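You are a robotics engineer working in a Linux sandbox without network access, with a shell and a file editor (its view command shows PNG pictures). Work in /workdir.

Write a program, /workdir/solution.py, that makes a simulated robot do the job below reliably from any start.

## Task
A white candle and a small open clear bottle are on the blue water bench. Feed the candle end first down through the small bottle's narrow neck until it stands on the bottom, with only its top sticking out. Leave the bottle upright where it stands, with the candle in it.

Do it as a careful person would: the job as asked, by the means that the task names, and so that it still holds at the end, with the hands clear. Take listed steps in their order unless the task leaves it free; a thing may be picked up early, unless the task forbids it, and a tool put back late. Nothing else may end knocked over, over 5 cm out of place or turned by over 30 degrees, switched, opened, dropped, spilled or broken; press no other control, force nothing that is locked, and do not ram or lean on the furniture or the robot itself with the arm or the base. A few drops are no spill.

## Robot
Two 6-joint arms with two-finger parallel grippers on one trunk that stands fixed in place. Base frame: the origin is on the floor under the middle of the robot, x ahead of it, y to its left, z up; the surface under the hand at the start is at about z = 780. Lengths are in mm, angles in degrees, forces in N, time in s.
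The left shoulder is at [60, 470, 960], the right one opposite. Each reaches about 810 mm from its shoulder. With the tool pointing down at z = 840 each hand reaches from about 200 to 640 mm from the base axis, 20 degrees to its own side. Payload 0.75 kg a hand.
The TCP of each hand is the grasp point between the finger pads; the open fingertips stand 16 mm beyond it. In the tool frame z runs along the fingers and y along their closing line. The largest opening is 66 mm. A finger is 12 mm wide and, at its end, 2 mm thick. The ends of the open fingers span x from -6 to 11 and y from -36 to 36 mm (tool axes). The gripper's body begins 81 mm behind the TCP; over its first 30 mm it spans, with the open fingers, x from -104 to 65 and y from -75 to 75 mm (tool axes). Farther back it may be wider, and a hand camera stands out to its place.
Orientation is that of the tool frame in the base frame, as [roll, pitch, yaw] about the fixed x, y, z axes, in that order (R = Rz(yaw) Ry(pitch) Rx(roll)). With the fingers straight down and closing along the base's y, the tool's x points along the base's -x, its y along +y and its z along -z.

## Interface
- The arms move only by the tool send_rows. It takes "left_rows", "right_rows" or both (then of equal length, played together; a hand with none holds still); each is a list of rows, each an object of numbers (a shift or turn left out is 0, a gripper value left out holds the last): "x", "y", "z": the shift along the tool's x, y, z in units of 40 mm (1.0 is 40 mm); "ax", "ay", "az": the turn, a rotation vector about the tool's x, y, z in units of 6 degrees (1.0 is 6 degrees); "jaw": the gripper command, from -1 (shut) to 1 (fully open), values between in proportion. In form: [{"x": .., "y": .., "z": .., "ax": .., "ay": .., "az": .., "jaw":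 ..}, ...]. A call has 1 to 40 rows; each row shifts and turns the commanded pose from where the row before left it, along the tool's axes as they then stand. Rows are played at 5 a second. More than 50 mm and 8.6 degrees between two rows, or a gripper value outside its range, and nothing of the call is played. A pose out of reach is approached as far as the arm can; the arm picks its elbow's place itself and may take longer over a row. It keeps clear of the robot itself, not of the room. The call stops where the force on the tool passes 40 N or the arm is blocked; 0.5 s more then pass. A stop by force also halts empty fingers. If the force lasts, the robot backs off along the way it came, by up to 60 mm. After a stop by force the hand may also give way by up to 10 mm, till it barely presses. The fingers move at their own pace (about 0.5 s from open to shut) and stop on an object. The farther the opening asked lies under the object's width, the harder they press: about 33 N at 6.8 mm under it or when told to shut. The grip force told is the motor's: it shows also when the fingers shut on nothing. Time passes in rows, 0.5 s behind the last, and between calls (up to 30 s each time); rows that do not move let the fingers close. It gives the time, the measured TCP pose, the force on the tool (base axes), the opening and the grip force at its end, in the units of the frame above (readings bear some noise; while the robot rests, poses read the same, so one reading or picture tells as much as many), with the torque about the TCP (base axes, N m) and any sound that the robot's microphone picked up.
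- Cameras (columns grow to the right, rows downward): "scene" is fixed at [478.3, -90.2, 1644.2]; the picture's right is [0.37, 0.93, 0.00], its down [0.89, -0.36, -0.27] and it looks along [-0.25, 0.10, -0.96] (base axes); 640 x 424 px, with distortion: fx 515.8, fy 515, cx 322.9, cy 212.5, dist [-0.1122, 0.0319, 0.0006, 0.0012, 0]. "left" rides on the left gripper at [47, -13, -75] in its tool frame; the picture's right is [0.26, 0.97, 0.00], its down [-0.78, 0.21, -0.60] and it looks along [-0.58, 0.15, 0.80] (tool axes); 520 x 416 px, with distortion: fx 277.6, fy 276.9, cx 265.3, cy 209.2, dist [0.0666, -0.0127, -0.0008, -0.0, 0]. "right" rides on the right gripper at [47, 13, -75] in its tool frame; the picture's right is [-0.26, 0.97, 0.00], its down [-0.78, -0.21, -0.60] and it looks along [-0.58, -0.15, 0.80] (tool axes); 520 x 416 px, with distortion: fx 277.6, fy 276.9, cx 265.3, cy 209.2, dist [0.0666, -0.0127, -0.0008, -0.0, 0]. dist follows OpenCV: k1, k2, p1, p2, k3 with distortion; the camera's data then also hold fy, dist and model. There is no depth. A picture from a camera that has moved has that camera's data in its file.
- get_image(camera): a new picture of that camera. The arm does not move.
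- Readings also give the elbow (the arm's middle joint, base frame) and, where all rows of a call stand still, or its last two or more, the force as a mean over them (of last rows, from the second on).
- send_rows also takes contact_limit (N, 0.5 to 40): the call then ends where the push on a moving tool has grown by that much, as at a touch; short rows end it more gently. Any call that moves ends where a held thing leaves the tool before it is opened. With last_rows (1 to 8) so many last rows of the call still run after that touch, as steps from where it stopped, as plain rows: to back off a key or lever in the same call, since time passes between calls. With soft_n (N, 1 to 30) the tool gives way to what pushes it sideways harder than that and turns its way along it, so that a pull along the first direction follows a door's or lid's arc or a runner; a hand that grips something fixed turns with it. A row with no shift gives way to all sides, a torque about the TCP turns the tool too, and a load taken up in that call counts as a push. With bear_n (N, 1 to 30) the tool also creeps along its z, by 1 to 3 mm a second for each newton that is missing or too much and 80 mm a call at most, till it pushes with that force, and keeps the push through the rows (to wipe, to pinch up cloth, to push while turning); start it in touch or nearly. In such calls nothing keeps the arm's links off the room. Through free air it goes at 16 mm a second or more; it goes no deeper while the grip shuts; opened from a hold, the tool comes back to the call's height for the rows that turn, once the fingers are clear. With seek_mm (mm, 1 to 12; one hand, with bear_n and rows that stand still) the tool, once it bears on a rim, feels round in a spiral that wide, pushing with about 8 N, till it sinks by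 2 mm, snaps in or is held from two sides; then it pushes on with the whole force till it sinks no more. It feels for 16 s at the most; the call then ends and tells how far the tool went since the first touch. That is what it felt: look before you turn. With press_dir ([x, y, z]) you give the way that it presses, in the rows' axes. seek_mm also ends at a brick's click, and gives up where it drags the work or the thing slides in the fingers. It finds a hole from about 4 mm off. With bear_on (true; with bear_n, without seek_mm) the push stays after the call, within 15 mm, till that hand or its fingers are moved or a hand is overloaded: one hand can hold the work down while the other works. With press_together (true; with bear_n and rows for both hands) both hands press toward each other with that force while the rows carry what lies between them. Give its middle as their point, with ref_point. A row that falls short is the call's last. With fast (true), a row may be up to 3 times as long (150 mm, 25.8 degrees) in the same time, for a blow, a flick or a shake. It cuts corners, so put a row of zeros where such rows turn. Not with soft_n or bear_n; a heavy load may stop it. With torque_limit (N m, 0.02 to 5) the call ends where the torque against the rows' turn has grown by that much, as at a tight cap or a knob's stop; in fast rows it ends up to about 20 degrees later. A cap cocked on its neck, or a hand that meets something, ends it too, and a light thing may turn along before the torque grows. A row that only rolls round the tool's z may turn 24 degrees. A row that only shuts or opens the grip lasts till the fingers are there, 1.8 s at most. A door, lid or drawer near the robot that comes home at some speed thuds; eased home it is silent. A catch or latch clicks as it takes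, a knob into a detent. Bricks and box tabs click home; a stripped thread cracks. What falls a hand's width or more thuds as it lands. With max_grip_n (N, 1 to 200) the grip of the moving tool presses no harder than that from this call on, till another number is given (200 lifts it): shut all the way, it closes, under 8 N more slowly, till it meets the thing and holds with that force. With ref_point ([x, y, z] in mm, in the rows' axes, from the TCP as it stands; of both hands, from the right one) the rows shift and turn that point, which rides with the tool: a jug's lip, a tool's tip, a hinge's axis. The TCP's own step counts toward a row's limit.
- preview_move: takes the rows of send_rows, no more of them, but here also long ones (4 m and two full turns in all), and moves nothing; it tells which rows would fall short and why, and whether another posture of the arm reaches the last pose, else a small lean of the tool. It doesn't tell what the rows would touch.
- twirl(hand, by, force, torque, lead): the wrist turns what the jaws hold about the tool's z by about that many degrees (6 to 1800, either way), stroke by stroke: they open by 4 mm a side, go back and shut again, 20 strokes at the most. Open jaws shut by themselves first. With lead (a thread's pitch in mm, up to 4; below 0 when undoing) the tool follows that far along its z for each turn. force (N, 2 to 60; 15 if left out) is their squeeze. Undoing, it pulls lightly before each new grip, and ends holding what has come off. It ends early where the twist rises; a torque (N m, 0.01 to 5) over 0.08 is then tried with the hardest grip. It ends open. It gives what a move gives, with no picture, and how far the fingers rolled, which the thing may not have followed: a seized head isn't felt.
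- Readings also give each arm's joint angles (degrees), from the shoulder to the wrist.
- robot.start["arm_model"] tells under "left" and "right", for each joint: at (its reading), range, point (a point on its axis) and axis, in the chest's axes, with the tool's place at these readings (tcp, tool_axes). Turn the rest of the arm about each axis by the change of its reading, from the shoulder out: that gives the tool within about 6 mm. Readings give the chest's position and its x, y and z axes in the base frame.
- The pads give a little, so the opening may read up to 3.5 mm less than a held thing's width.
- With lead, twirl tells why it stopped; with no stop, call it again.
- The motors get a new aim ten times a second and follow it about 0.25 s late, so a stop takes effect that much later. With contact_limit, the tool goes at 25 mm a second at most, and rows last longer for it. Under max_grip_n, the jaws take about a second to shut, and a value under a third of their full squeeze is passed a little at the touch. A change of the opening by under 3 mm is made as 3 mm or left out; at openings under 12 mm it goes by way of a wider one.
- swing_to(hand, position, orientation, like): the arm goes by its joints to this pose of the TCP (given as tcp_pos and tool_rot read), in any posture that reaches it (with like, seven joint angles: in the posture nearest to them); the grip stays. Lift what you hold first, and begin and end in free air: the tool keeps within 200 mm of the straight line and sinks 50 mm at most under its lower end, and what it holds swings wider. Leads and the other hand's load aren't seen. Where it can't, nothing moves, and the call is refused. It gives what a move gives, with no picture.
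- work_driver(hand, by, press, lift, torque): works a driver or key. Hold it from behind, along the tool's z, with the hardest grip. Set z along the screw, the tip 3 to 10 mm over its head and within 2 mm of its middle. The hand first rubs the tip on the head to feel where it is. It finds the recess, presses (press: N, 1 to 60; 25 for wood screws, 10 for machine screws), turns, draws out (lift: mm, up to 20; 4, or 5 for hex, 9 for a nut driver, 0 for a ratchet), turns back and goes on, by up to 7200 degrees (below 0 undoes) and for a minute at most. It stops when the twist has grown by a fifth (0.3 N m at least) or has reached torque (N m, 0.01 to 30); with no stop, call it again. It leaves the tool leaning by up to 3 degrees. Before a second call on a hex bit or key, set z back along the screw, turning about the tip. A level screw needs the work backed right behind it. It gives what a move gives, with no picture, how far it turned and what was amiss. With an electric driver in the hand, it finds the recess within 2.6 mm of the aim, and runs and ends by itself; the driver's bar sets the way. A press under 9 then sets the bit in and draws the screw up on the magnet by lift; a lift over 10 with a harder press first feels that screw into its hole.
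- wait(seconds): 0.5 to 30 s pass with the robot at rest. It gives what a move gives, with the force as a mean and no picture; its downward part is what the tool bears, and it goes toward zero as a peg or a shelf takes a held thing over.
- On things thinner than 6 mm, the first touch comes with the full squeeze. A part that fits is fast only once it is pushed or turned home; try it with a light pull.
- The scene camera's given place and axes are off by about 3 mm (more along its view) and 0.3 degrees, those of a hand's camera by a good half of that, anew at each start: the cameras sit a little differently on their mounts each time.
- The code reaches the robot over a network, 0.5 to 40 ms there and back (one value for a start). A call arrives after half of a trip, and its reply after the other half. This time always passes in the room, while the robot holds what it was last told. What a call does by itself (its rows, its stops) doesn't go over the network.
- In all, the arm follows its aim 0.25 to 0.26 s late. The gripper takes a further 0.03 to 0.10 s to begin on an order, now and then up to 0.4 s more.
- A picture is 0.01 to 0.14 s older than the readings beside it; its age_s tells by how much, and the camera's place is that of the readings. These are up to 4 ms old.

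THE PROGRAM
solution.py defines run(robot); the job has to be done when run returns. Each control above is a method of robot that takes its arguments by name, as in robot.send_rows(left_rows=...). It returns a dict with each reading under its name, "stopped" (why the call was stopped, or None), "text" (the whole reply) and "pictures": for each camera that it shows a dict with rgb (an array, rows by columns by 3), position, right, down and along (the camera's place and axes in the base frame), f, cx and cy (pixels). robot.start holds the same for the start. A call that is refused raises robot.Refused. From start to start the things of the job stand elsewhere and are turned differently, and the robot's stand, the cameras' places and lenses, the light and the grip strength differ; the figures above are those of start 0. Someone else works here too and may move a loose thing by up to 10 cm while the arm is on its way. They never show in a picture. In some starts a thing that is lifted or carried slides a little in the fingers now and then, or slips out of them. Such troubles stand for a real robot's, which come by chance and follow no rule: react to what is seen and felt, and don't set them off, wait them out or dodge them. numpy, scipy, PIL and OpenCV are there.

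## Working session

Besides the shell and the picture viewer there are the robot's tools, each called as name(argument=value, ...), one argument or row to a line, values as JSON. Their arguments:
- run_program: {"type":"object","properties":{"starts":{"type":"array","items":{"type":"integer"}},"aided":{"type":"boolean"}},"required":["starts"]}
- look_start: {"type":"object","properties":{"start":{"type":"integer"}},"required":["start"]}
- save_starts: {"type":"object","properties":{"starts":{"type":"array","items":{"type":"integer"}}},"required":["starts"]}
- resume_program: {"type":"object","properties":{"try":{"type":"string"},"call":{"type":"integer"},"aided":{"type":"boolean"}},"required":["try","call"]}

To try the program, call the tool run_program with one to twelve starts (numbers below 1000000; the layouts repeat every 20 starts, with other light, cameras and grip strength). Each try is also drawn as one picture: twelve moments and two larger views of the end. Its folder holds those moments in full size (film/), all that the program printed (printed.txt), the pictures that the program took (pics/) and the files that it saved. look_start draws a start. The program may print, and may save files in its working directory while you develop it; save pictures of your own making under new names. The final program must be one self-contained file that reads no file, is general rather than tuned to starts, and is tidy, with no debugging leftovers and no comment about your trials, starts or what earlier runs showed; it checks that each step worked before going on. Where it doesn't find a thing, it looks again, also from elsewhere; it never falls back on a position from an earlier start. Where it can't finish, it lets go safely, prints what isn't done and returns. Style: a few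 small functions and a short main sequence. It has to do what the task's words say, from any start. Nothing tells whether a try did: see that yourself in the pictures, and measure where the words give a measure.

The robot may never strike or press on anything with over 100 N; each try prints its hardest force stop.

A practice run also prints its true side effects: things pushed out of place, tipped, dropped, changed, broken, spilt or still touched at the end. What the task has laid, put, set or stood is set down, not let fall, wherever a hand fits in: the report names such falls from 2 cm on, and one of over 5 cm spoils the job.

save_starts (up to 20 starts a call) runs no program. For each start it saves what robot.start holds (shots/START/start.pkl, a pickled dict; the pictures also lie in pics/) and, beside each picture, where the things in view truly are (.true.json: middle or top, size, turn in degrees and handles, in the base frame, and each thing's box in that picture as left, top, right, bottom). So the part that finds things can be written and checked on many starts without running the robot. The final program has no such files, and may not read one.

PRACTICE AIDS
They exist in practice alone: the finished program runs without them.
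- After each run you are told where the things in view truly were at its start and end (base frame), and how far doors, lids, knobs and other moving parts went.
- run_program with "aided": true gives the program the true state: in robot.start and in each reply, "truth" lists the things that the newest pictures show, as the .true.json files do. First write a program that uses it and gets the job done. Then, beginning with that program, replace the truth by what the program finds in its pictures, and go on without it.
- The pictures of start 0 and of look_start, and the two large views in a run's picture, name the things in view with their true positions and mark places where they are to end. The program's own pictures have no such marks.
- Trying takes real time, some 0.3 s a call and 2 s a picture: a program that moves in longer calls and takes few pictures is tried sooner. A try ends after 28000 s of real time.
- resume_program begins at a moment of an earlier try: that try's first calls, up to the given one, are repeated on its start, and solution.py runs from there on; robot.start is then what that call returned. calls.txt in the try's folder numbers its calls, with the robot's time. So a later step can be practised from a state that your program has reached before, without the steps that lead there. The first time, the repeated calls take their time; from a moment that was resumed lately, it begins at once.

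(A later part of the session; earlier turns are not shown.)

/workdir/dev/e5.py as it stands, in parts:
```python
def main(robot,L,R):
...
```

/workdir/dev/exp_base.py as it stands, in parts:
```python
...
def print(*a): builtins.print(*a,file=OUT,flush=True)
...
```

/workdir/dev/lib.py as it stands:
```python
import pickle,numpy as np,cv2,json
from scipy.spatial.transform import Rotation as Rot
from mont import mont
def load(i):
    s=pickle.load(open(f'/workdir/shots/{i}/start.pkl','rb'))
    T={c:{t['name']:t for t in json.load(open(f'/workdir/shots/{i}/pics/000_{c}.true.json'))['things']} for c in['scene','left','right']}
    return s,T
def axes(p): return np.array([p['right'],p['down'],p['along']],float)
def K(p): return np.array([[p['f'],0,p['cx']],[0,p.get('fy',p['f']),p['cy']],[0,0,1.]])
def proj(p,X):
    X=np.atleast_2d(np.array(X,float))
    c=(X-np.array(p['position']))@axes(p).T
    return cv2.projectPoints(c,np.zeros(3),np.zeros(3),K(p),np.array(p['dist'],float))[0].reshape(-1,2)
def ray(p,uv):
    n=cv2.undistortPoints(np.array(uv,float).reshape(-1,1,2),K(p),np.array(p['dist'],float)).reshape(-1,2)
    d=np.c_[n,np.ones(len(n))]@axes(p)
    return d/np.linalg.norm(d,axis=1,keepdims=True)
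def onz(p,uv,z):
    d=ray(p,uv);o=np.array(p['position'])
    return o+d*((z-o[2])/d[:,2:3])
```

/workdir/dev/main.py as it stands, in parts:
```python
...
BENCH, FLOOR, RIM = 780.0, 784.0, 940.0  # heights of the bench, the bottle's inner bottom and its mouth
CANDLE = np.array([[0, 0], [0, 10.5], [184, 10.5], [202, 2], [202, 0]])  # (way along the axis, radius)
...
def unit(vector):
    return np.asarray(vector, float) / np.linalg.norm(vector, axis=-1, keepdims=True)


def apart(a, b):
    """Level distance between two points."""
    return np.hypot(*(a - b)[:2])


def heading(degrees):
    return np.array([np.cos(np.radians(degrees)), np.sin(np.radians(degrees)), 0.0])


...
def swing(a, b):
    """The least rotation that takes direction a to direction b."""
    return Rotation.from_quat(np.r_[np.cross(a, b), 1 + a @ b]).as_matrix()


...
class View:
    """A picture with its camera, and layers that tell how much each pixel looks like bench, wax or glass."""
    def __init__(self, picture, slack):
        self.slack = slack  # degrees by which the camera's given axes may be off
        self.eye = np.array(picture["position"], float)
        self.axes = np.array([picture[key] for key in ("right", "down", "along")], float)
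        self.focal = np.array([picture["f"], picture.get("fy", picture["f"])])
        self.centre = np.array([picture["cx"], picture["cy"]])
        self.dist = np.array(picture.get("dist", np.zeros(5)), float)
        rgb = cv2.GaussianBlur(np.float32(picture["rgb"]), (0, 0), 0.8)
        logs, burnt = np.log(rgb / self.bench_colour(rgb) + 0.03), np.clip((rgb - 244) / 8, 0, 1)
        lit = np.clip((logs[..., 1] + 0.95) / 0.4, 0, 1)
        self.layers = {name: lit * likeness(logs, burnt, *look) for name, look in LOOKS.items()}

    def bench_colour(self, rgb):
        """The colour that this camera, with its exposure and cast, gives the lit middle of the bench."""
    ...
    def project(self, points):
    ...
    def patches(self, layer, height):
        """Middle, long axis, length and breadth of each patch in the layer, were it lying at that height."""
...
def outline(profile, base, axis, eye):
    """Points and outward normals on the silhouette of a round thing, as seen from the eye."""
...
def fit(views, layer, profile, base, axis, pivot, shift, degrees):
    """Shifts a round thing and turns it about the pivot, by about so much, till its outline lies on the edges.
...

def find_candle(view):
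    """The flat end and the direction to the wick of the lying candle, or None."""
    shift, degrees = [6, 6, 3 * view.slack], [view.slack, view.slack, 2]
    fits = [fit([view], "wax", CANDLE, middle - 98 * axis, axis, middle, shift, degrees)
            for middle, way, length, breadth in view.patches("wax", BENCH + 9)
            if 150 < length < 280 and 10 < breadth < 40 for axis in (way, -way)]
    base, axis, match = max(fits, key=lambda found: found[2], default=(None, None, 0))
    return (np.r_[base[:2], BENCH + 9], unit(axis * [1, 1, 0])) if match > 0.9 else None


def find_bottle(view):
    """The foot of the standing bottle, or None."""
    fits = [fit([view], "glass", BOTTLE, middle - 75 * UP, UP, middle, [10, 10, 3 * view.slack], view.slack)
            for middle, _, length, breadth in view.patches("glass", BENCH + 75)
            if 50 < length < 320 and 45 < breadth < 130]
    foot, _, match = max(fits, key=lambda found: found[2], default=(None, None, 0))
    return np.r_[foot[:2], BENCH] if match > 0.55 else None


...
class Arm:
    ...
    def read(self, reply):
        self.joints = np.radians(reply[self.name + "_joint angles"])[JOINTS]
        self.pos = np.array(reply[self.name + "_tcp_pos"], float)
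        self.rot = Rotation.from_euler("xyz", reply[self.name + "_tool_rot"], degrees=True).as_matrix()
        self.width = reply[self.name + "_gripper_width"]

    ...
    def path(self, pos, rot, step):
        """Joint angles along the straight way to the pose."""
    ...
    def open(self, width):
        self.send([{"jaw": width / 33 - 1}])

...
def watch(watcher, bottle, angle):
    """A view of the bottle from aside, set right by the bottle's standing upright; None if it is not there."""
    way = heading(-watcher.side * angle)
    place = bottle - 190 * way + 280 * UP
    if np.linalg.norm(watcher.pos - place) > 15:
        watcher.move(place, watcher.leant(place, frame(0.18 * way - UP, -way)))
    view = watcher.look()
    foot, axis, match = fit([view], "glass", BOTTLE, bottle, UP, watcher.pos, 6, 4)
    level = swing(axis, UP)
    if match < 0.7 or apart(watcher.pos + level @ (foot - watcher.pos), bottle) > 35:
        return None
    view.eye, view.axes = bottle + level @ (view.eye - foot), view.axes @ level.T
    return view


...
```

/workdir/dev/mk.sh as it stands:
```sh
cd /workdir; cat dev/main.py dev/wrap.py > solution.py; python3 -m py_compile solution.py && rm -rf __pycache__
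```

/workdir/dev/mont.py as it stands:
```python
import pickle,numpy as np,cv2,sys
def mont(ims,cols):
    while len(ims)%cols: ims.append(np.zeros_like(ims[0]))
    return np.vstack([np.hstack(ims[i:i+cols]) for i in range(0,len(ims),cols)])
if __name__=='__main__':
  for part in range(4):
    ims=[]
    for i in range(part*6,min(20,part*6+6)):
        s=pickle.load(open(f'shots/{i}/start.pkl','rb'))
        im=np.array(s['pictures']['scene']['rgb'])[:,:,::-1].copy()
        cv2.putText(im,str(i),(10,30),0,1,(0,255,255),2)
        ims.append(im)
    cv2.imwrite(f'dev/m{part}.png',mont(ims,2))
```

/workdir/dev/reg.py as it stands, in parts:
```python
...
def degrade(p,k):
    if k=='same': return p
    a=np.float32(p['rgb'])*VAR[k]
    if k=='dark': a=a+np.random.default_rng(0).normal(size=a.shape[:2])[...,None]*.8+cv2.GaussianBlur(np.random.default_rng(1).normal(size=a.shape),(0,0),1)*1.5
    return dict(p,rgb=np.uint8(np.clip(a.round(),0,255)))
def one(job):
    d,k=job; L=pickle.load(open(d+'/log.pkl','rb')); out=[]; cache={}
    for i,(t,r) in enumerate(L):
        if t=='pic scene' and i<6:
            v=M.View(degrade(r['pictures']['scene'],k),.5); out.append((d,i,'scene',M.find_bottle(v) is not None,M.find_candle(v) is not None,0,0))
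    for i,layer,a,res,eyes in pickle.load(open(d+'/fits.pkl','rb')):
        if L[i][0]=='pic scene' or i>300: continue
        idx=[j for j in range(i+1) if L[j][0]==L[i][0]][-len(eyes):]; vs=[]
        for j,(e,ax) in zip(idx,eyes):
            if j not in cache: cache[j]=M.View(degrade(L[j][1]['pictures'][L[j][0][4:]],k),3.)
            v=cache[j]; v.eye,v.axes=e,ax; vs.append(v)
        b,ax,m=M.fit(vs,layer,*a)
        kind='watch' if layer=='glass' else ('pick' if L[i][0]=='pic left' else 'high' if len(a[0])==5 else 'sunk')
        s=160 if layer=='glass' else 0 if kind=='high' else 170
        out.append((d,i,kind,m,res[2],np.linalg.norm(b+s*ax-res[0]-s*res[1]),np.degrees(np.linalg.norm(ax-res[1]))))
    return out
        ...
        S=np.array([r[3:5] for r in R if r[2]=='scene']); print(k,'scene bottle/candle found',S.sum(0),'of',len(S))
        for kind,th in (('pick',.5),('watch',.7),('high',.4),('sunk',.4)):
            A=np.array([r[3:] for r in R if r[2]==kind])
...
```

View /workdir/dev/v.png

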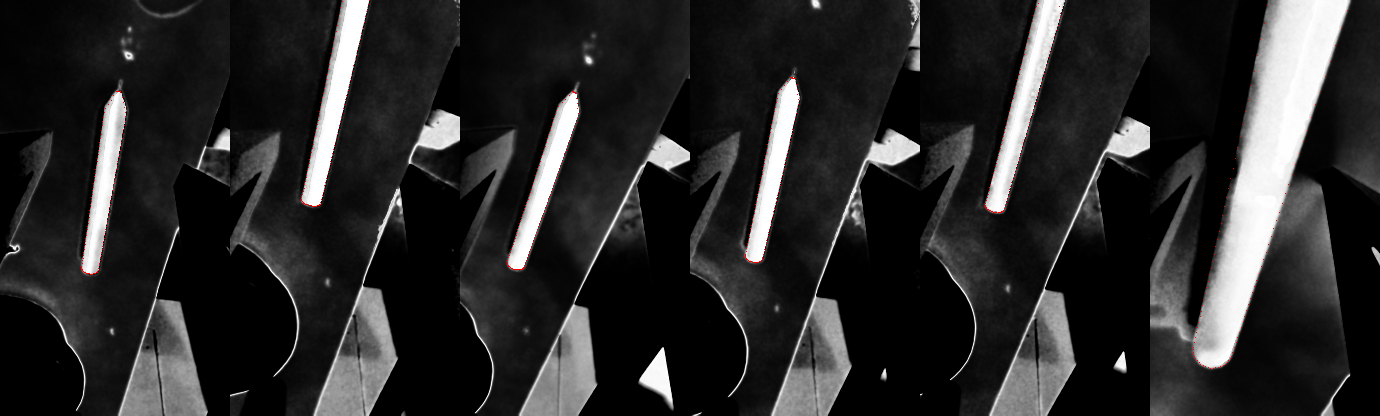

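```bash
cd /workdir && export OMP_NUM_THREADS=1 OPENBLAS_NUM_THREADS=1; python3 - <<'E'
p='dev/reg.py'; s=open(p).read()
s=s.replace("('pick' if L[i][0]=='pic left' else","(('far' if vs[0].eye[2]>915 else 'near' if vs[0].eye[2]>888 else 'last') if L[i][0]=='pic left' else")
s=s.replace("(('pick',.5),","(('far',.5),('near',.5),('last',.5),")
s=s.replace("        if L[i][0]=='pic scene' or i>300: continue\n","        if L[i][0]=='pic scene' or i>300 or (layer=='glass' and i%4): continue\n")
open(p,'w').write(s)
s=open('dev/main.py').read()
a='''        rgb = cv2.GaussianBlur(np.float32(picture["rgb"]), (0, 0), 0.8)
        logs, burnt = np.log(rgb / self.bench_colour(rgb) + 0.03), np.clip((rgb - 244) / 8, 0, 1)
'''
assert a in s
open('dev/mainb.py','w').write(s.replace(a,'''        rgb = np.float32(picture["rgb"])
        rgb, burnt = (cv2.GaussianBlur(part, (0, 0), 0.8) for part in (rgb, np.clip((rgb - 242) / 8, 0, 1)))
        logs = np.log(rgb / self.bench_colour(rgb) + 0.03)
'''))
E
for m in main mainb; do echo "#### $m"; python3 dev/reg.py $m same warm b15 2011 3087 | sed 's/was \[[^]]*\]//'; done
```

```text
#### main
same scene bottle/candle found [20 20] of 20
   far   n 56 fail 0 match [0.95 0.96 1.  ]  dpos [2.43 8.14 9.53] dang [0.34 1.66 2.28]
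   near  n 32 fail 0 match [0.91 0.91 0.95]  dpos [0.61 2.27 3.52] dang [0.11 0.43 0.8 ]
   last  n 28 fail 0 match [0.77 0.8  0.89]  dpos [ 0.71  3.82 14.13] dang [0.14 0.82 4.45]
   watch n 83 fail 0 match [0.79 0.82 0.92]  dpos [ 1.09  7.99 10.62] dang [0.11 1.01 1.24]
   high  n 49 fail 0 match [0.76 0.81 0.96]  dpos [0.21 0.68 1.51] dang [0.03 0.18 0.68]
   sunk  n 120 fail 0 match [0.51 0.6  0.8 ]  dpos [0.2  1.35 3.  ] dang [0.09 0.66 0.96]
warm scene bottle/candle found [20 17] of 20
   far   n 56 fail 0 match [0.96 0.97 0.99]  dpos [ 8.75 16.99 22.51] dang [2.14 4.04 4.93]
   near  n 32 fail 0 match [0.88 0.91 0.94]  dpos [2.   4.51 5.43] dang [0.43 1.18 1.25]
   last  n 28 fail 0 match [0.79 0.82 0.88]  dpos [ 0.86  4.05 14.16] dang [0.84 1.5  4.43]
   watch n 83 fail 0 match [0.79 0.82 0.92]  dpos [1.5  7.37 9.61] dang [0.17 0.86 1.2 ]
   high  n 49 fail 0 match [0.68 0.81 0.94]  dpos [0.89 1.43 2.06] dang [0.37 0.82 0.95]
   sunk  n 120 fail 0 match [0.51 0.59 0.77]  dpos [0.88 3.02 5.4 ] dang [0.38 0.94 1.43]
b15 scene bottle/candle found [17 20] of 20
   far   n 56 fail 0 match [0.71 0.94 0.99]  dpos [ 1.88 18.59 19.31] dang [0.36 4.56 6.85]
   near  n 32 fail 0 match [0.91 0.91 0.94]  dpos [1.11 2.79 3.16] dang [0.27 0.53 0.63]
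   last  n 28 fail 0 match [0.85 0.87 0.9 ]  dpos [ 0.89  3.66 14.16] dang [0.14 0.64 4.17]
   watch n 83 fail 7 match [0.54 0.64 0.92]  dpos [ 4.06 10.7  13.77] dang [0.71 1.76 2.13]
   high  n 49 fail 0 match [0.74 0.75 0.94]  dpos [ 0.41  2.57 10.68] dang [0.09 0.35 0.58]
   sunk  n 120 fail 0 match [0.46 0.62 0.78]  dpos [0.7  3.55 4.62] dang [0.24 1.07 1.66]
same scene bottle/candle found [1 1] of 1
   far   n 2 fail 0 match [0.99 0.99 0.99]  dpos [ 8.18 13.55 14.15] dang [2.06 3.41 3.57]
   near  n 1 fail 0 match [0.96 0.96 0.96]  dpos [1.42 1.42 1.42] dang [0.32 0.32 0.32]
   last  n 1 fail 0 match [0.88 0.88 0.88]  dpos [0.64 0.64 0.64] dang [1.47 1.47 1.47]
   watch n 3 fail 0 match [0.8  0.81 0.91]  dpos [0.4  1.49 1.61] dang [0.06 0.2  0.22]
   high  n 2 fail 0 match [0.99 0.99 1.  ]  dpos [0.12 0.16 0.16] dang [0.01 0.01 0.01]
   sunk  n 6 fail 0 match [0.72 0.73 0.8 ]  dpos [0.19 0.33 0.34] dang [0.07 0.19 0.2 ]
same scene bottle/candle found [1 1] of 1
   far   n 4 fail 0 match [0.97 0.97 0.99]  dpos [2.53 4.35 4.54] dang [0.73 1.26 1.31]
   near  n 2 fail 0 match [0.94 0.94 0.95]  dpos [0.07 0.09 0.09] dang [0.03 0.04 0.04]
   last  n 2 fail 0 match [0.88 0.88 0.88]  dpos [0.31 0.35 0.36] dang [0.03 0.05 0.06]
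   watch n 20 fail 0 match [0.86 0.87 0.93]  dpos [ 3.96 18.58 20.86] dang [0.34 1.08 1.62]
   high  n 20 fail 0 match [0.58 0.8  0.98]  dpos [0.64 1.   1.04] dang [0.24 0.43 0.44]
   sunk  n 7 fail 0 match [0.68 0.73 0.92]  dpos [0.4  2.14 2.33] dang [0.26 0.35 0.37]
#### mainb
same scene bottle/candle found [20 20] of 20
   far   n 56 fail 0 match [0.95 0.96 1.  ]  dpos [1.97 4.71 7.73] dang [0.33 1.28 1.49]
   near  n 32 fail 0 match [0.91 0.91 0.95]  dpos [0.55 1.88 2.19] dang [0.09 0.34 0.63]
   last  n 28 fail 0 match [0.77 0.81 0.89]  dpos [ 0.71  3.89 14.13] dang [0.17 0.8  4.45]
   watch n 83 fail 0 match [0.79 0.82 0.92]  dpos [ 1.09  7.99 10.62] dang [0.12 1.01 1.24]
   high  n 49 fail 0 match [0.76 0.82 0.97]  dpos [0.2  0.45 1.52] dang [0.03 0.14 0.26]
   sunk  n 120 fail 0 match [0.51 0.6  0.8 ]  dpos [0.19 1.34 2.9 ] dang [0.08 0.58 0.94]
warm scene bottle/candle found [20 20] of 20
   far   n 56 fail 0 match [0.93 0.95 0.99]  dpos [1.85 5.17 7.03] dang [0.51 1.37 1.73]
   near  n 32 fail 0 match [0.9  0.91 0.94]  dpos [0.65 1.69 2.18] dang [0.11 0.42 0.44]
   last  n 28 fail 0 match [0.79 0.82 0.88]  dpos [ 0.77  3.22 14.01] dang [0.33 0.7  4.28]
   watch n 83 fail 0 match [0.79 0.82 0.93]  dpos [1.5  7.38 9.61] dang [0.18 0.87 1.2 ]
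   high  n 49 fail 0 match [0.76 0.85 0.97]  dpos [0.36 0.7  1.52] dang [0.07 0.29 0.42]
   sunk  n 120 fail 0 match [0.54 0.62 0.8 ]  dpos [0.39 2.12 2.87] dang [0.17 0.62 0.78]
b15 scene bottle/candle found [16 20] of 20
   far   n 56 fail 0 match [0.73 0.94 0.98]  dpos [ 3.41  9.37 22.41] dang [0.73 2.76 7.8 ]
   near  n 32 fail 0 match [0.85 0.89 0.94]  dpos [2.29 3.48 4.42] dang [0.46 0.7  0.76]
   last  n 28 fail 0 match [0.85 0.86 0.89]  dpos [ 1.04  3.87 14.43] dang [0.51 0.81 4.06]
   watch n 83 fail 7 match [0.54 0.64 0.92]  dpos [ 6.64 13.11 15.33] dang [0.68 1.86 2.61]
   high  n 49 fail 0 match [0.74 0.76 0.94]  dpos [ 0.7   3.06 10.24] dang [0.1  0.3  0.63]
   sunk  n 120 fail 0 match [0.49 0.63 0.78]  dpos [1.01 4.19 5.35] dang [0.34 1.27 1.59]
same scene bottle/candle found [1 1] of 1
   far   n 2 fail 0 match [0.98 0.98 0.99]  dpos [1.94 2.97 3.08] dang [0.49 0.73 0.76]
   near  n 1 fail 0 match [0.94 0.94 0.94]  dpos [0.4 0.4 0.4] dang [0.1 0.1 0.1]
   last  n 1 fail 0 match [0.89 0.89 0.89]  dpos [0.23 0.23 0.23] dang [0.35 0.35 0.35]
   watch n 3 fail 0 match [0.8  0.81 0.91]  dpos [0.4  1.49 1.61] dang [0.06 0.2  0.22]
   high  n 2 fail 0 match [0.99 0.99 1.  ]  dpos [0.12 0.15 0.16] dang [0.01 0.01 0.01]
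   sunk  n 6 fail 0 match [0.72 0.73 0.8 ]  dpos [0.14 0.38 0.41] dang [0.07 0.22 0.24]
same scene bottle/candle found [1 1] of 1
   far   n 4 fail 0 match [0.97 0.97 0.99]  dpos [1.67 3.1  3.33] dang [0.48 0.87 0.94]
   near  n 2 fail 0 match [0.94 0.94 0.95]  dpos [0.08 0.11 0.12] dang [0.04 0.05 0.05]
   last  n 2 fail 0 match [0.88 0.88 0.88]  dpos [0.31 0.35 0.36] dang [0.03 0.05 0.06]
   watch n 20 fail 0 match [0.87 0.89 0.93]  dpos [ 6.68 22.01 24.66] dang [0.34 0.94 2.11]
   high  n 20 fail 0 match [0.6  0.84 0.97]  dpos [0.25 0.46 0.53] dang [0.08 0.15 0.17]
   sunk  n 7 fail 0 match [0.75 0.77 0.89]  dpos [0.34 1.42 1.52] dang [0.1 0.1 0.1]
```

```bash
cd /workdir && export OMP_NUM_THREADS=1 OPENBLAS_NUM_THREADS=1; cp dev/mainb.py dev/main.py; cat > dev/reg2.py <<'E'
# end to end: watch fits + measure on degraded pictures, against the logged measure
from reg import *
def one(job):
    d,k=job; L=pickle.load(open(d+'/log.pkl','rb')); out=[]; last=[]; rng=np.random.default_rng(0)
    for i,layer,a,res,eyes in pickle.load(open(d+'/fits.pkl','rb')):
        if L[i][0]!='pic right' or i>140: continue
        if layer=='glass':
            if k=='moved':
                if i%3: continue
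                v=M.View(L[i][1]['pictures']['right'],3.); _,bottle,_,piv,*s=a; sh=M.heading(rng.uniform(0,360))*rng.uniform(40,110)
                foot,axis,m=M.fit([v],'glass',M.BOTTLE,bottle+sh,M.UP,piv,*s); lev=M.swing(axis,M.UP)
                if M.apart(piv+lev@(foot-piv),bottle+sh)<35: out.append((m,M.apart(foot,res[0])))
                continue
            v=M.View(degrade(L[i][1]['pictures']['right'],k),3.); foot,axis,m=M.fit([v],layer,*a); lev=M.swing(axis,M.UP)
            v.eye,v.axes=a[1]+lev@(v.eye-foot),v.axes@lev.T; last=last[-1:]+[(v,m)]
        elif k!='moved' and len(eyes)==2:
            b,ax,m=M.fit([v for v,_ in last],layer,*a); at=lambda b,ax:b+max(940-b[2],0)*ax
            out.append((len(a[0])==5,min(m for _,m in last),m,M.apart(at(b,ax),at(*res[:2])),b[2]-res[0][2],np.degrees(np.linalg.norm(ax-res[1]))))
    return out
if __name__=='__main__':
    ds=[d for d in sorted(glob.glob('/workdir/runs/02[12]_start*')) if '2011' not in d and '2017' not in d]
    for k in sys.argv[2:]:
        A=np.array(sum(Pool(2).map(one,[(d,k) for d in ds]),[]),float)
        if k=='moved': print(len(A),'wrong fits, match',np.percentile(A[A[:,1]>20,0],[50,90,99,100]),'right fits',(A[:,1]<=20).sum()); continue
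        for h in (1,0):
            B=A[A[:,0]==h]; print(k,'high' if h else 'sunk','bottle match',np.percentile(B[:,1],[0,10]),'candle',np.percentile(B[:,2],[0,10]),'dxy',np.percentile(B[:,3],[50,90,100]),'dz',np.percentile(B[:,4],[0,50,100]),'dang',np.percentile(B[:,5],[50,90,100]))
E
cd dev; python3 reg2.py main same warm dark b13 b15 b17 moved
```

```text
same high bottle match [0.9  0.91] candle [0.76 0.85] dxy [0.14 0.33 0.62] dz [-1.52 -0.1   0.59] dang [0.05 0.13 0.3 ]
same sunk bottle match [0.79 0.82] candle [0.51 0.64] dxy [0.11 0.37 0.85] dz [-7.95 -0.    2.71] dang [0.09 0.36 0.78]
warm high bottle match [0.9  0.91] candle [0.77 0.86] dxy [0.24 0.52 0.76] dz [-1.5  -0.28  0.24] dang [0.1  0.3  0.45]
warm sunk bottle match [0.79 0.82] candle [0.51 0.68] dxy [0.22 0.48 1.31] dz [-2.69  0.21  3.3 ] dang [0.18 0.48 0.89]
dark high bottle match [0.79 0.84] candle [0.71 0.8 ] dxy [0.41 0.89 1.44] dz [-2.5   0.02  1.44] dang [0.23 0.43 0.66]
dark sunk bottle match [0.66 0.75] candle [0.46 0.66] dxy [0.4  0.94 1.86] dz [-2.94 -0.26  3.22] dang [0.29 0.69 1.41]
b13 high bottle match [0.84 0.91] candle [0.79 0.91] dxy [0.32 0.7  0.98] dz [-1.85 -0.49  0.11] dang [0.16 0.35 0.5 ]
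b13 sunk bottle match [0.76 0.82] candle [0.51 0.67] dxy [0.28 0.57 1.52] dz [-2.38  0.18  7.39] dang [0.21 0.48 0.9 ]
b15 high bottle match [0.55 0.72] candle [0.71 0.81] dxy [0.48 0.96 1.27] dz [-11.33  -1.13   0.11] dang [0.28 0.51 0.61]
b15 sunk bottle match [0.53 0.62] candle [0.49 0.67] dxy [0.45 0.87 1.08] dz [-5.65  0.1   3.98] dang [0.38 1.12 1.6 ]
b17 high bottle match [0.18 0.35] candle [0.37 0.65] dxy [ 0.76  1.94 44.97] dz [-41.02  -3.12   0.72] dang [0.36 0.69 6.15]
b17 sunk bottle match [0.22 0.36] candle [0.03 0.36] dxy [ 0.94  2.26 19.46] dz [-10.28  -0.02   8.02] dang [0.74 1.73 4.77]
47 wrong fits, match [0.09 0.21 0.26 0.26] right fits 22
```

```bash
cd /workdir && export OMP_NUM_THREADS=1 OPENBLAS_NUM_THREADS=1; sed -i 's/if match < 0.7 or apart(watcher.pos/if match < 0.45 or apart(watcher.pos/' dev/main.py && sh dev/mk.sh && cat > dev/a32.py <<'E'
import glob,os,sys
from lib import load,np,cv2
from main import *
from multiprocessing import Pool
cv2.setNumThreads(1)
TR={}
for i in range(20):
    TR[i]={k:v for c,t in load(i)[1].items() for k,v in t.items()}
def one(i):
    s,T=load(i); t=TR[i%20]; out=[]
    for cam in ('scene','left','right'):
        try: v=View(s['pictures'][cam],.5 if cam=='scene' else 3.)
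        except Trouble as e: out.append((i,cam,-2,-2)); continue
        b,c=find_bottle(v),find_candle(v)
        out.append((i,cam,-1 if b is None else apart(b,np.array(t['school water bottle']['centre'])),-1 if c is None else apart(c[0]+100*c[1],np.array(t['candle']['centre']))+1000*(c[1][1]>-.9)))
    return out
ids=sorted(int(os.path.basename(d)) for d in glob.glob('/workdir/shots/*'))
R=sum(Pool(2).map(one,ids),[])
for cam in ('scene','left','right'):
    A=np.array([r[2:] for r in R if r[1]==cam])
    print(cam,'no bench',(A[:,0]==-2).sum(),*[f'| {n} found {(x>=0).sum()} err {np.percentile(x[x>=0],[50,95,100]).round() if (x>=0).any() else 0}' for n,x in zip(('bottle','candle'),A.T)])
print([(r[0],r[1],round(r[2]),round(r[3])) for r in R if max(r[2:])>(15 if r[1]=='scene' else 45)])
E
cd dev; time python3 a32.py
```

```text
scene no bench 0 | bottle found 268 err [ 4.  9. 12.] | candle found 236 err [   4.    9. 1007.]
left no bench 0 | bottle found 50 err [16. 38. 39.] | candle found 243 err [12. 30. 40.]
right no bench 0 | bottle found 284 err [13. 31. 39.] | candle found 13 err [26. 35. 35.]
[(3227, 'scene', -1, 1007)]
real	1m35.132s
user	2m57.952s
sys	0m3.133s
```

```bash
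cd /workdir/dev && cat > a33.py <<'E'
from lib import load,np,cv2
from main import *
import glob,pickle
s,T=load(3227); v=View(s['pictures']['scene'],.5); c=find_candle(v); print(c)
px=v.project(outline(CANDLE,*c,v.eye)[0]); x,y=px.mean(0).astype(int)
a=np.ascontiguousarray(s['pictures']['scene']['rgb'][...,::-1]); b=cv2.cvtColor(np.uint8(v.layers['wax']*255),cv2.COLOR_GRAY2BGR)
cv2.imwrite('v.png',cv2.resize(np.hstack([im[y-70:y+70,x-70:x+70] for im in (a,b)]),None,fx=3,fy=3))
# margin between the right and the reversed fit, in parked scene views and in first close looks
D=[];C=[]
for d in sorted(glob.glob('../runs/02[12]_start*')+glob.glob('../runs/038_*')+glob.glob('../runs/01[146]_*')):
    if '022_start2011' in d: continue
    L=pickle.load(open(d+'/log.pkl','rb')); F=pickle.load(open(d+'/fits.pkl','rb'))
    for i in sorted({f[0] for f in F if f[1]=='wax' and L[f[0]][0]=='pic scene' and f[0]<150}):
        v=View(L[i][1]['pictures']['scene'],.5); m=sorted(fit([v],'wax',*f[2])[2] for f in F if f[0]==i and f[1]=='wax')
        if len(m)>1: D.append(m[-2:])
    for f in [f for f in F if L[f[0]][0]=='pic left' and f[0]<60 and f[4][0][0][2]>1000]:
        v=View(L[f[0]][1]['pictures']['left'],3); _,b,ax,*r=f[2]
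        C.append((fit([v],'wax',CANDLE,b+200*ax,-ax,*r)[2],fit([v],'wax',*f[2])[2]))
for A in (np.array(D),np.array(C)): print(len(A),'reversed',np.percentile(A[:,0],[0,50,100]).round(2),'right',np.percentile(A[:,1],[0,5,50]).round(2),'margin',np.percentile(A[:,1]-A[:,0],[0,5,50]).round(2))
E
python3 a33.py
```

```text
(array([374.5244208 ,  25.20150056, 789.        ]), array([ 0.00396413,  0.99999214, -0.        ]))
68 reversed [0.71 0.8  0.91] right [0.97 1.   1.  ] margin [0.09 0.14 0.2 ]
76 reversed [0.75 0.83 0.94] right [0.96 0.98 1.  ] margin [0.06 0.06 0.17]
```

View /workdir/dev/v.png

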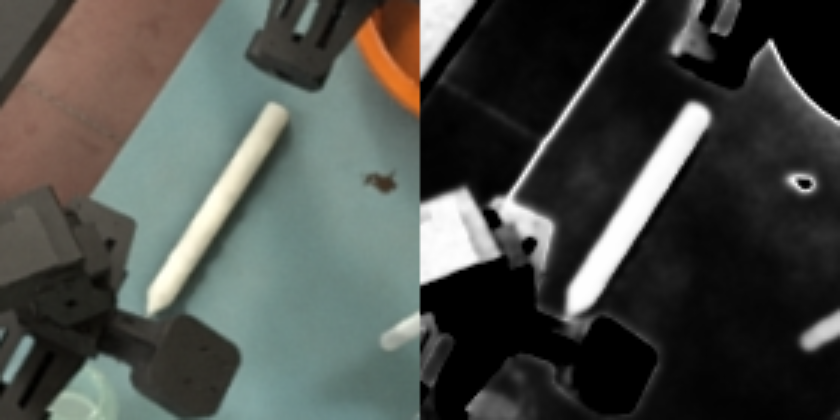

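```bash
cd /workdir && export OMP_NUM_THREADS=1 OPENBLAS_NUM_THREADS=1; python3 - <<'E'
p='dev/main.py'; s=open(p).read()
i=s.index('def find_candle(view):'); j=s.index('def find_bottle(view):')
s=s[:i]+'''def either_way(view, middle, way):
    """The fits of a candle lying about there, with its wick the one way and the other."""
    shift, degrees = [6, 6, 3 * view.slack], [view.slack, view.slack, 2]
    return [fit([view], "wax", CANDLE, middle - 98 * axis, axis, middle, shift, degrees) for axis in (way, -way)]


def find_candle(view):
    """The flat end and the direction to the wick of the lying candle, or None."""
    fits = [found for middle, way, length, breadth in view.patches("wax", BENCH + 9)
            if 150 < length < 280 and 10 < breadth < 40 for found in either_way(view, middle, way)]
    if not fits:
        return None
    base, axis, _ = best = max(fits, key=lambda found: found[2])
    base, axis, match = max([best] + either_way(view, base + 98 * axis, axis), key=lambda found: found[2])
    return (np.r_[base[:2], BENCH + 9], unit(axis * [1, 1, 0])) if match > 0.9 else None


'''+s[j:]
open(p,'w').write(s)
E
sh dev/mk.sh; cd dev; python3 a32.py
```

```text
scene no bench 0 | bottle found 268 err [ 4.  9. 12.] | candle found 236 err [   4.    9. 1007.]
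left no bench 0 | bottle found 50 err [16. 38. 39.] | candle found 245 err [12. 30. 40.]
right no bench 0 | bottle found 284 err [13. 31. 39.] | candle found 13 err [27. 35. 35.]
[(3227, 'scene', -1, 1007)]
```

run_program(
  starts=[3087,3106,3299,3022,3165,3180,3149,3139],
  aided=false,
)

```text
start 3087: the program ran to its end; ended at 91 s after 62 calls; force stops 0; side effects: none; picture: runs/039_start3087/film.png
truly, at the start (base frame, mm): candle middle [370.0, 120.0, 789.0], turned 0.0 degrees; school bottle top [365.0, -93.0, 784.0], turned -83.0 degrees; school water bottle middle [365.0, -93.0, 860.0], turned -83.0 degrees; bottle cap middle [350.0, -220.0, 788.0], turned -90.0 degrees; urn heat dial middle [532.0, -230.0, 831.0], turned to 180.0 degrees (shut 180.0, open 0.0); hand-wash bucket tap middle [545.0, 370.0, 1009.0], turned to 0.0 degrees (shut 0.0, open 90.0); catch basin middle [470.0, 370.0, 815.0], turned 134.0 degrees; urn middle [615.0, -290.0, 975.0], turned -90.0 degrees; bottled water with its pump middle [657.0, 40.0, 960.0], turned -90.0 degrees; hand-wash bucket middle [677.0, 370.0, 1080.0], turned -90.0 degrees
truly, at the end (base frame, mm): candle middle [367.0, -91.0, 884.0], turned 5.0 degrees; urn tap lever middle [485.0, -290.0, 953.0], turned to 0.0 degrees (shut 0.0, open 60.0); hand-wash bucket tap middle [545.0, 370.0, 1009.0], turned to 0.0 degrees (shut 0.0, open 90.0); bottle cap middle [350.0, -220.0, 788.0], turned -90.0 degrees; catch basin middle [470.0, 370.0, 815.0], turned 134.0 degrees; school water bottle middle [365.0, -93.0, 860.0], turned -83.0 degrees; blue drinking cup middle [371.0, 570.0, 833.0], turned -12.0 degrees; urn heat dial middle [532.0, -230.0, 831.0], turned to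 180.0 degrees (shut 180.0, open 0.0); urn middle [615.0, -290.0, 975.0], turned -90.0 degrees; hand-wash bucket middle [677.0, 370.0, 1080.0], turned -90.0 degrees
truly, parts that move: urn heat dial turns from 180 (shut) to 0 (open) degrees: 180 at the start, 180 to 180 on the way, 180 at the end; hand-wash bucket tap turns from 0 (shut) to 90 (open) degrees: 0 at the start, 0 to 0 on the way, 0 at the end; urn tap lever turns from 0 (shut) to 60 (open) degrees: 0 at the start, 0 to 0 on the way, 0 at the end; water treatment plunger slides from 0 (shut) to 16 (open) mm: -0 at the start, -0 to -0 on the way, -0 at the end
The candle stands in the bottle.

start 3106: the program ran to its end; ended at 119 s after 81 calls; force stops 0; side effects: none; picture: runs/039_start3106/film.png
truly, at the start (base frame, mm): candle middle [370.0, 120.0, 789.0], turned 0.0 degrees; school bottle top [383.0, -97.0, 784.0], turned 70.0 degrees; school water bottle middle [383.0, -97.0, 860.0], turned 70.0 degrees; urn tap lever middle [485.0, -290.0, 953.0], turned to 0.0 degrees (shut 0.0, open 60.0); bottle cap middle [350.0, -220.0, 788.0], turned -90.0 degrees; urn heat dial middle [532.0, -230.0, 831.0], turned to 180.0 degrees (shut 180.0, open 0.0); hand-wash bucket tap middle [545.0, 370.0, 1009.0], turned to 0.0 degrees (shut 0.0, open 90.0); catch basin middle [470.0, 370.0, 815.0], turned 134.0 degrees; bottled water with its pump middle [657.0, 40.0, 960.0], turned -90.0 degrees
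truly, at the end (base frame, mm): candle middle [386.0, -97.0, 884.0], turned -23.0 degrees; school bottle top [383.0, -97.0, 784.0], turned 70.0 degrees; urn tap lever middle [485.0, -290.0, 953.0], turned to 0.0 degrees (shut 0.0, open 60.0); hand-wash bucket tap middle [545.0, 370.0, 1009.0], turned to 0.0 degrees (shut 0.0, open 90.0); bottle cap middle [350.0, -220.0, 788.0], turned -90.0 degrees; catch basin middle [470.0, 370.0, 815.0], turned 134.0 degrees; school water bottle middle [383.0, -97.0, 860.0], turned 70.0 degrees; blue drinking cup middle [371.0, 570.0, 833.0], turned -12.0 degrees; urn heat dial middle [532.0, -230.0, 831.0], turned to 180.0 degrees (shut 180.0, open 0.0); hand-wash bucket middle [677.0, 370.0, 1080.0], turned -90.0 degrees; urn middle [615.0, -290.0, 975.0], turned -90.0 degrees
truly, parts that move: urn tap lever turns from 0 (shut) to 60 (open) degrees: 0 at the start, 0 to 0 on the way, 0 at the end; urn heat dial turns from 180 (shut) to 0 (open) degrees: 180 at the start, 180 to 180 on the way, 180 at the end; hand-wash bucket tap turns from 0 (shut) to 90 (open) degrees: 0 at the start, 0 to 0 on the way, 0 at the end
The candle stands in the bottle.

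start 3299: the program ran to its end; ended at 90 s after 63 calls; force stops 0; side effects: none; picture: runs/039_start3299/film.png
truly, at the start (base frame, mm): candle middle [420.0, 120.0, 789.0], turned 0.0 degrees; school bottle top [426.0, -150.0, 784.0], turned 177.0 degrees; school water bottle middle [426.0, -150.0, 860.0], turned 177.0 degrees; bottle cap middle [400.0, -220.0, 788.0], turned -90.0 degrees; urn tap lever middle [535.0, -290.0, 953.0], turned to 0.0 degrees (shut 0.0, open 60.0); hand-wash bucket tap middle [595.0, 370.0, 1009.0], turned to 0.0 degrees (shut 0.0, open 90.0); catch basin middle [520.0, 370.0, 815.0], turned 134.0 degrees; bottled water with its pump middle [707.0, 40.0, 960.0], turned -90.0 degrees; water treatment plunger middle [728.0, 200.0, 1106.0], slid to -0.0 (shut 0.0, open 16.0); urn heat dial middle [582.0, -230.0, 831.0], turned to 180.0 degrees (shut 180.0, open 0.0); bottle pump middle [740.0, 40.0, 1178.0], slid to -0.0 (shut 0.0, open 26.0)
truly, at the end (base frame, mm): candle middle [427.0, -149.0, 884.0], turned 11.0 degrees; school bottle top [426.0, -150.0, 784.0], turned 177.0 degrees; urn tap lever middle [535.0, -290.0, 953.0], turned to 0.0 degrees (shut 0.0, open 60.0); school water bottle middle [426.0, -150.0, 860.0], turned 177.0 degrees; bottle cap middle [400.0, -220.0, 788.0], turned -90.0 degrees; hand-wash bucket tap middle [595.0, 370.0, 1009.0], turned to 0.0 degrees (shut 0.0, open 90.0); catch basin middle [520.0, 370.0, 815.0], turned 134.0 degrees; blue drinking cup middle [421.0, 570.0, 833.0], turned -12.0 degrees; urn heat dial middle [582.0, -230.0, 831.0], turned to 180.0 degrees (shut 180.0, open 0.0); urn lid middle [691.0, -290.0, 1187.0], turned -90.0 degrees
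truly, parts that move: urn tap lever turns from 0 (shut) to 60 (open) degrees: 0 at the start, 0 to 0 on the way, 0 at the end; hand-wash bucket tap turns from 0 (shut) to 90 (open) degrees: 0 at the start, 0 to 0 on the way, 0 at the end; water treatment plunger slides from 0 (shut) to 16 (open) mm: -0 at the start, -0 to -0 on the way, -0 at the end; urn heat dial turns from 180 (shut) to 0 (open) degrees: 180 at the start, 180 to 180 on the way, 180 at the end; bottle pump slides from 0 (shut) to 26 (open) mm: -0 at the start, -0 to -0 on the way, -0 at the end
The candle stands in the bottle.

start 3022: the program ran to its end; ended at 128 s after 87 calls; force stops 0; side effects: none; picture: runs/039_start3022/film.png
truly, at the start (base frame, mm): candle middle [370.0, 120.0, 789.0], turned 0.0 degrees; school bottle top [370.0, -103.0, 784.0], turned 92.0 degrees; school water bottle middle [370.0, -103.0, 860.0], turned 92.0 degrees; urn tap lever middle [485.0, -290.0, 953.0], turned to 0.0 degrees (shut 0.0, open 60.0); bottle cap middle [350.0, -220.0, 788.0], turned -90.0 degrees; urn heat dial middle [532.0, -230.0, 831.0], turned to 180.0 degrees (shut 180.0, open 0.0); urn lid middle [641.0, -290.0, 1187.0], turned -90.0 degrees; bottled water with its pump middle [657.0, 40.0, 960.0], turned -90.0 degrees; hand-wash bucket tap middle [545.0, 370.0, 1009.0], turned to 0.0 degrees (shut 0.0, open 90.0); urn middle [615.0, -290.0, 975.0], turned -90.0 degrees; catch basin middle [470.0, 370.0, 815.0], turned 134.0 degrees
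truly, at the end (base frame, mm): candle middle [370.0, -101.0, 884.0], turned 45.0 degrees; school bottle top [370.0, -103.0, 784.0], turned 92.0 degrees; urn tap lever middle [485.0, -290.0, 953.0], turned to 0.0 degrees (shut 0.0, open 60.0); hand-wash bucket tap middle [545.0, 370.0, 1009.0], turned to 0.0 degrees (shut 0.0, open 90.0); bottle cap middle [350.0, -220.0, 788.0], turned -90.0 degrees; school water bottle middle [370.0, -103.0, 860.0], turned 92.0 degrees; catch basin middle [470.0, 370.0, 815.0], turned 134.0 degrees; blue drinking cup middle [371.0, 570.0, 833.0], turned -12.0 degrees; urn heat dial middle [532.0, -230.0, 831.0], turned to 180.0 degrees (shut 180.0, open 0.0); urn lid middle [641.0, -290.0, 1187.0], turned -90.0 degrees; hand-wash bucket middle [677.0, 370.0, 1080.0], turned -90.0 degrees; urn middle [615.0, -290.0, 975.0], turned -90.0 degrees
truly, parts that move: urn tap lever turns from 0 (shut) to 60 (open) degrees: 0 at the start, 0 to 0 on the way, 0 at the end; urn heat dial turns from 180 (shut) to 0 (open) degrees: 180 at the start, 180 to 180 on the way, 180 at the end; hand-wash bucket tap turns from 0 (shut) to 90 (open) degrees: 0 at the start, 0 to 0 on the way, 0 at the end
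The candle stands in the bottle.

start 3165: the program ran to its end; ended at 91 s after 64 calls; force stops 0; side effects: none; picture: runs/039_start3165/film.png
truly, at the start (base frame, mm): candle middle [320.0, 70.0, 789.0], turned 0.0 degrees; school bottle top [337.0, -138.0, 784.0], turned -63.0 degrees; urn tap lever middle [435.0, -340.0, 953.0], turned to 0.0 degrees (shut 0.0, open 60.0); school water bottle middle [337.0, -138.0, 860.0], turned -63.0 degrees; bottle cap middle [300.0, -270.0, 788.0], turned -90.0 degrees; urn heat dial middle [482.0, -280.0, 831.0], turned to 180.0 degrees (shut 180.0, open 0.0); hand-wash bucket tap middle [495.0, 320.0, 1009.0], turned to 0.0 degrees (shut 0.0, open 90.0); urn middle [565.0, -340.0, 975.0], turned -90.0 degrees; catch basin middle [420.0, 320.0, 815.0], turned 134.0 degrees; bottled water with its pump middle [607.0, -10.0, 960.0], turned -90.0 degrees; bottle pump middle [640.0, -10.0, 1178.0], slid to -0.0 (shut 0.0, open 26.0); hand-wash bucket middle [627.0, 320.0, 1080.0], turned -90.0 degrees; bucket riser middle [650.0, 320.0, 870.0], turned -90.0 degrees
truly, at the end (base frame, mm): candle middle [342.0, -137.0, 884.0], turned 8.0 degrees; school bottle top [337.0, -138.0, 784.0], turned -63.0 degrees; urn tap lever middle [435.0, -340.0, 953.0], turned to 0.0 degrees (shut 0.0, open 60.0); bottle cap middle [300.0, -270.0, 788.0], turned -90.0 degrees; school water bottle middle [337.0, -138.0, 860.0], turned -63.0 degrees; catch basin middle [420.0, 320.0, 815.0], turned 134.0 degrees; blue drinking cup middle [321.0, 520.0, 833.0], turned -12.0 degrees; urn heat dial middle [482.0, -280.0, 831.0], turned to 180.0 degrees (shut 180.0, open 0.0); hand-wash bucket middle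 [627.0, 320.0, 1080.0], turned -90.0 degrees; urn middle [565.0, -340.0, 975.0], turned -90.0 degrees; bucket riser middle [650.0, 320.0, 870.0], turned -90.0 degrees
truly, parts that move: urn tap lever turns from 0 (shut) to 60 (open) degrees: 0 at the start, 0 to 0 on the way, 0 at the end; urn heat dial turns from 180 (shut) to 0 (open) degrees: 180 at the start, 180 to 180 on the way, 180 at the end; hand-wash bucket tap turns from 0 (shut) to 90 (open) degrees: 0 at the start, 0 to 0 on the way, 0 at the end; bottle pump slides from 0 (shut) to 26 (open) mm: -0 at the start, -0 to -0 on the way, -0 at the end
The candle stands in the bottle.

start 3180: the program ran to its end; ended at 113 s after 84 calls; force stops 0; side effects: none; picture: runs/039_start3180/film.png
truly, at the start (base frame, mm): candle middle [420.0, 70.0, 789.0], turned 0.0 degrees; school bottle top [391.0, -156.0, 784.0], turned 115.0 degrees; school water bottle middle [391.0, -156.0, 860.0], turned 115.0 degrees; urn tap lever middle [535.0, -340.0, 953.0], turned to 0.0 degrees (shut 0.0, open 60.0); bottle cap middle [400.0, -270.0, 788.0], turned -90.0 degrees; urn heat dial middle [582.0, -280.0, 831.0], turned to 180.0 degrees (shut 180.0, open 0.0); hand-wash bucket tap middle [595.0, 320.0, 1009.0], turned to 0.0 degrees (shut 0.0, open 90.0); urn middle [665.0, -340.0, 975.0], turned -90.0 degrees; catch basin middle [520.0, 320.0, 815.0], turned 134.0 degrees; bottled water with its pump middle [707.0, -10.0, 960.0], turned -90.0 degrees
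truly, at the end (base frame, mm): candle middle [391.0, -159.0, 884.0], turned 5.0 degrees; urn tap lever middle [535.0, -340.0, 953.0], turned to 0.0 degrees (shut 0.0, open 60.0); school water bottle middle [391.0, -156.0, 860.0], turned 115.0 degrees; bottle cap middle [400.0, -270.0, 788.0], turned -90.0 degrees; blue drinking cup middle [421.0, 520.0, 833.0], turned -12.0 degrees; catch basin middle [520.0, 320.0, 815.0], turned 134.0 degrees; urn heat dial middle [582.0, -280.0, 831.0], turned to 180.0 degrees (shut 180.0, open 0.0)
truly, parts that move: urn tap lever turns from 0 (shut) to 60 (open) degrees: 0 at the start, 0 to 0 on the way, 0 at the end; urn heat dial turns from 180 (shut) to 0 (open) degrees: 180 at the start, 180 to 180 on the way, 180 at the end; hand-wash bucket tap turns from 0 (shut) to 90 (open) degrees: 0 at the start, 0 to 0 on the way, 0 at the end
The candle stands in the bottle.

start 3149: the program ran to its end; ended at 91 s after 63 calls; force stops 0; side effects: none; picture: runs/039_start3149/film.png
truly, at the start (base frame, mm): candle middle [370.0, 120.0, 789.0], turned 0.0 degrees; school bottle top [369.0, -93.0, 784.0], turned -132.0 degrees; school water bottle middle [369.0, -93.0, 860.0], turned -132.0 degrees; hand-wash bucket tap middle [545.0, 370.0, 1009.0], turned to 0.0 degrees (shut 0.0, open 90.0); catch basin middle [470.0, 370.0, 815.0], turned 134.0 degrees; bottle cap middle [350.0, -220.0, 788.0], turned -90.0 degrees; urn tap lever middle [485.0, -290.0, 953.0], turned to 0.0 degrees (shut 0.0, open 60.0); urn heat dial middle [532.0, -230.0, 831.0], turned to 180.0 degrees (shut 180.0, open 0.0); bottled water with its pump middle [657.0, 40.0, 960.0], turned -90.0 degrees; hand-wash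 bucket middle [677.0, 370.0, 1080.0], turned -90.0 degrees; bucket riser middle [700.0, 370.0, 870.0], turned -90.0 degrees; blue drinking cup middle [371.0, 570.0, 833.0], turned -12.0 degrees
truly, at the end (base frame, mm): candle middle [374.0, -94.0, 884.0], turned 9.0 degrees; urn tap lever middle [485.0, -290.0, 953.0], turned to 0.0 degrees (shut 0.0, open 60.0); hand-wash bucket tap middle [545.0, 370.0, 1009.0], turned to 0.0 degrees (shut 0.0, open 90.0); bottle cap middle [350.0, -220.0, 788.0], turned -90.0 degrees; catch basin middle [470.0, 370.0, 815.0], turned 134.0 degrees; school water bottle middle [369.0, -93.0, 860.0], turned -132.0 degrees; blue drinking cup middle [371.0, 570.0, 833.0], turned -12.0 degrees; urn heat dial middle [532.0, -230.0, 831.0], turned to 180.0 degrees (shut 180.0, open 0.0); urn middle [615.0, -290.0, 975.0], turned -90.0 degrees; hand-wash bucket middle [677.0, 370.0, 1080.0], turned -90.0 degrees
truly, parts that move: hand-wash bucket tap turns from 0 (shut) to 90 (open) degrees: 0 at the start, 0 to 0 on the way, 0 at the end; urn tap lever turns from 0 (shut) to 60 (open) degrees: 0 at the start, 0 to 0 on the way, 0 at the end; urn heat dial turns from 180 (shut) to 0 (open) degrees: 180 at the start, 180 to 180 on the way, 180 at the end
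The candle stands in the bottle.

start 3139: the program ran to its end; ended at 89 s after 60 calls; force stops 0; side effects: none; picture: runs/039_start3139/film.png
truly, at the start (base frame, mm): candle middle [420.0, 120.0, 789.0], turned 0.0 degrees; school bottle top [426.0, -150.0, 784.0], turned 177.0 degrees; school water bottle middle [426.0, -150.0, 860.0], turned 177.0 degrees; urn tap lever middle [535.0, -290.0, 953.0], turned to 0.0 degrees (shut 0.0, open 60.0); bottle cap middle [400.0, -220.0, 788.0], turned -90.0 degrees; urn heat dial middle [582.0, -230.0, 831.0], turned to 180.0 degrees (shut 180.0, open 0.0); urn lid middle [691.0, -290.0, 1187.0], turned -90.0 degrees; urn middle [665.0, -290.0, 975.0], turned -90.0 degrees; hand-wash bucket tap middle [595.0, 370.0, 1009.0], turned to 0.0 degrees (shut 0.0, open 90.0); bottled water with its pump middle [707.0, 40.0, 960.0], turned -90.0 degrees
truly, at the end (base frame, mm): candle middle [422.0, -152.0, 884.0], turned 15.0 degrees; school bottle top [426.0, -150.0, 784.0], turned 177.0 degrees; urn tap lever middle [535.0, -290.0, 953.0], turned to 0.0 degrees (shut 0.0, open 60.0); school water bottle middle [426.0, -150.0, 860.0], turned 177.0 degrees; bottle cap middle [400.0, -220.0, 788.0], turned -90.0 degrees; hand-wash bucket tap middle [595.0, 370.0, 1009.0], turned to 0.0 degrees (shut 0.0, open 90.0); catch basin middle [520.0, 370.0, 815.0], turned 134.0 degrees; blue drinking cup middle [421.0, 570.0, 833.0], turned -12.0 degrees; urn heat dial middle [582.0, -230.0, 831.0], turned to 180.0 degrees (shut 180.0, open 0.0); urn lid middle [691.0, -290.0, 1187.0], turned -90.0 degrees
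truly, parts that move: urn tap lever turns from 0 (shut) to 60 (open) degrees: 0 at the start, 0 to 0 on the way, 0 at the end; urn heat dial turns from 180 (shut) to 0 (open) degrees: 180 at the start, 180 to 180 on the way, 180 at the end; hand-wash bucket tap turns from 0 (shut) to 90 (open) degrees: 0 at the start, 0 to 0 on the way, 0 at the end
The candle stands in the bottle.
```

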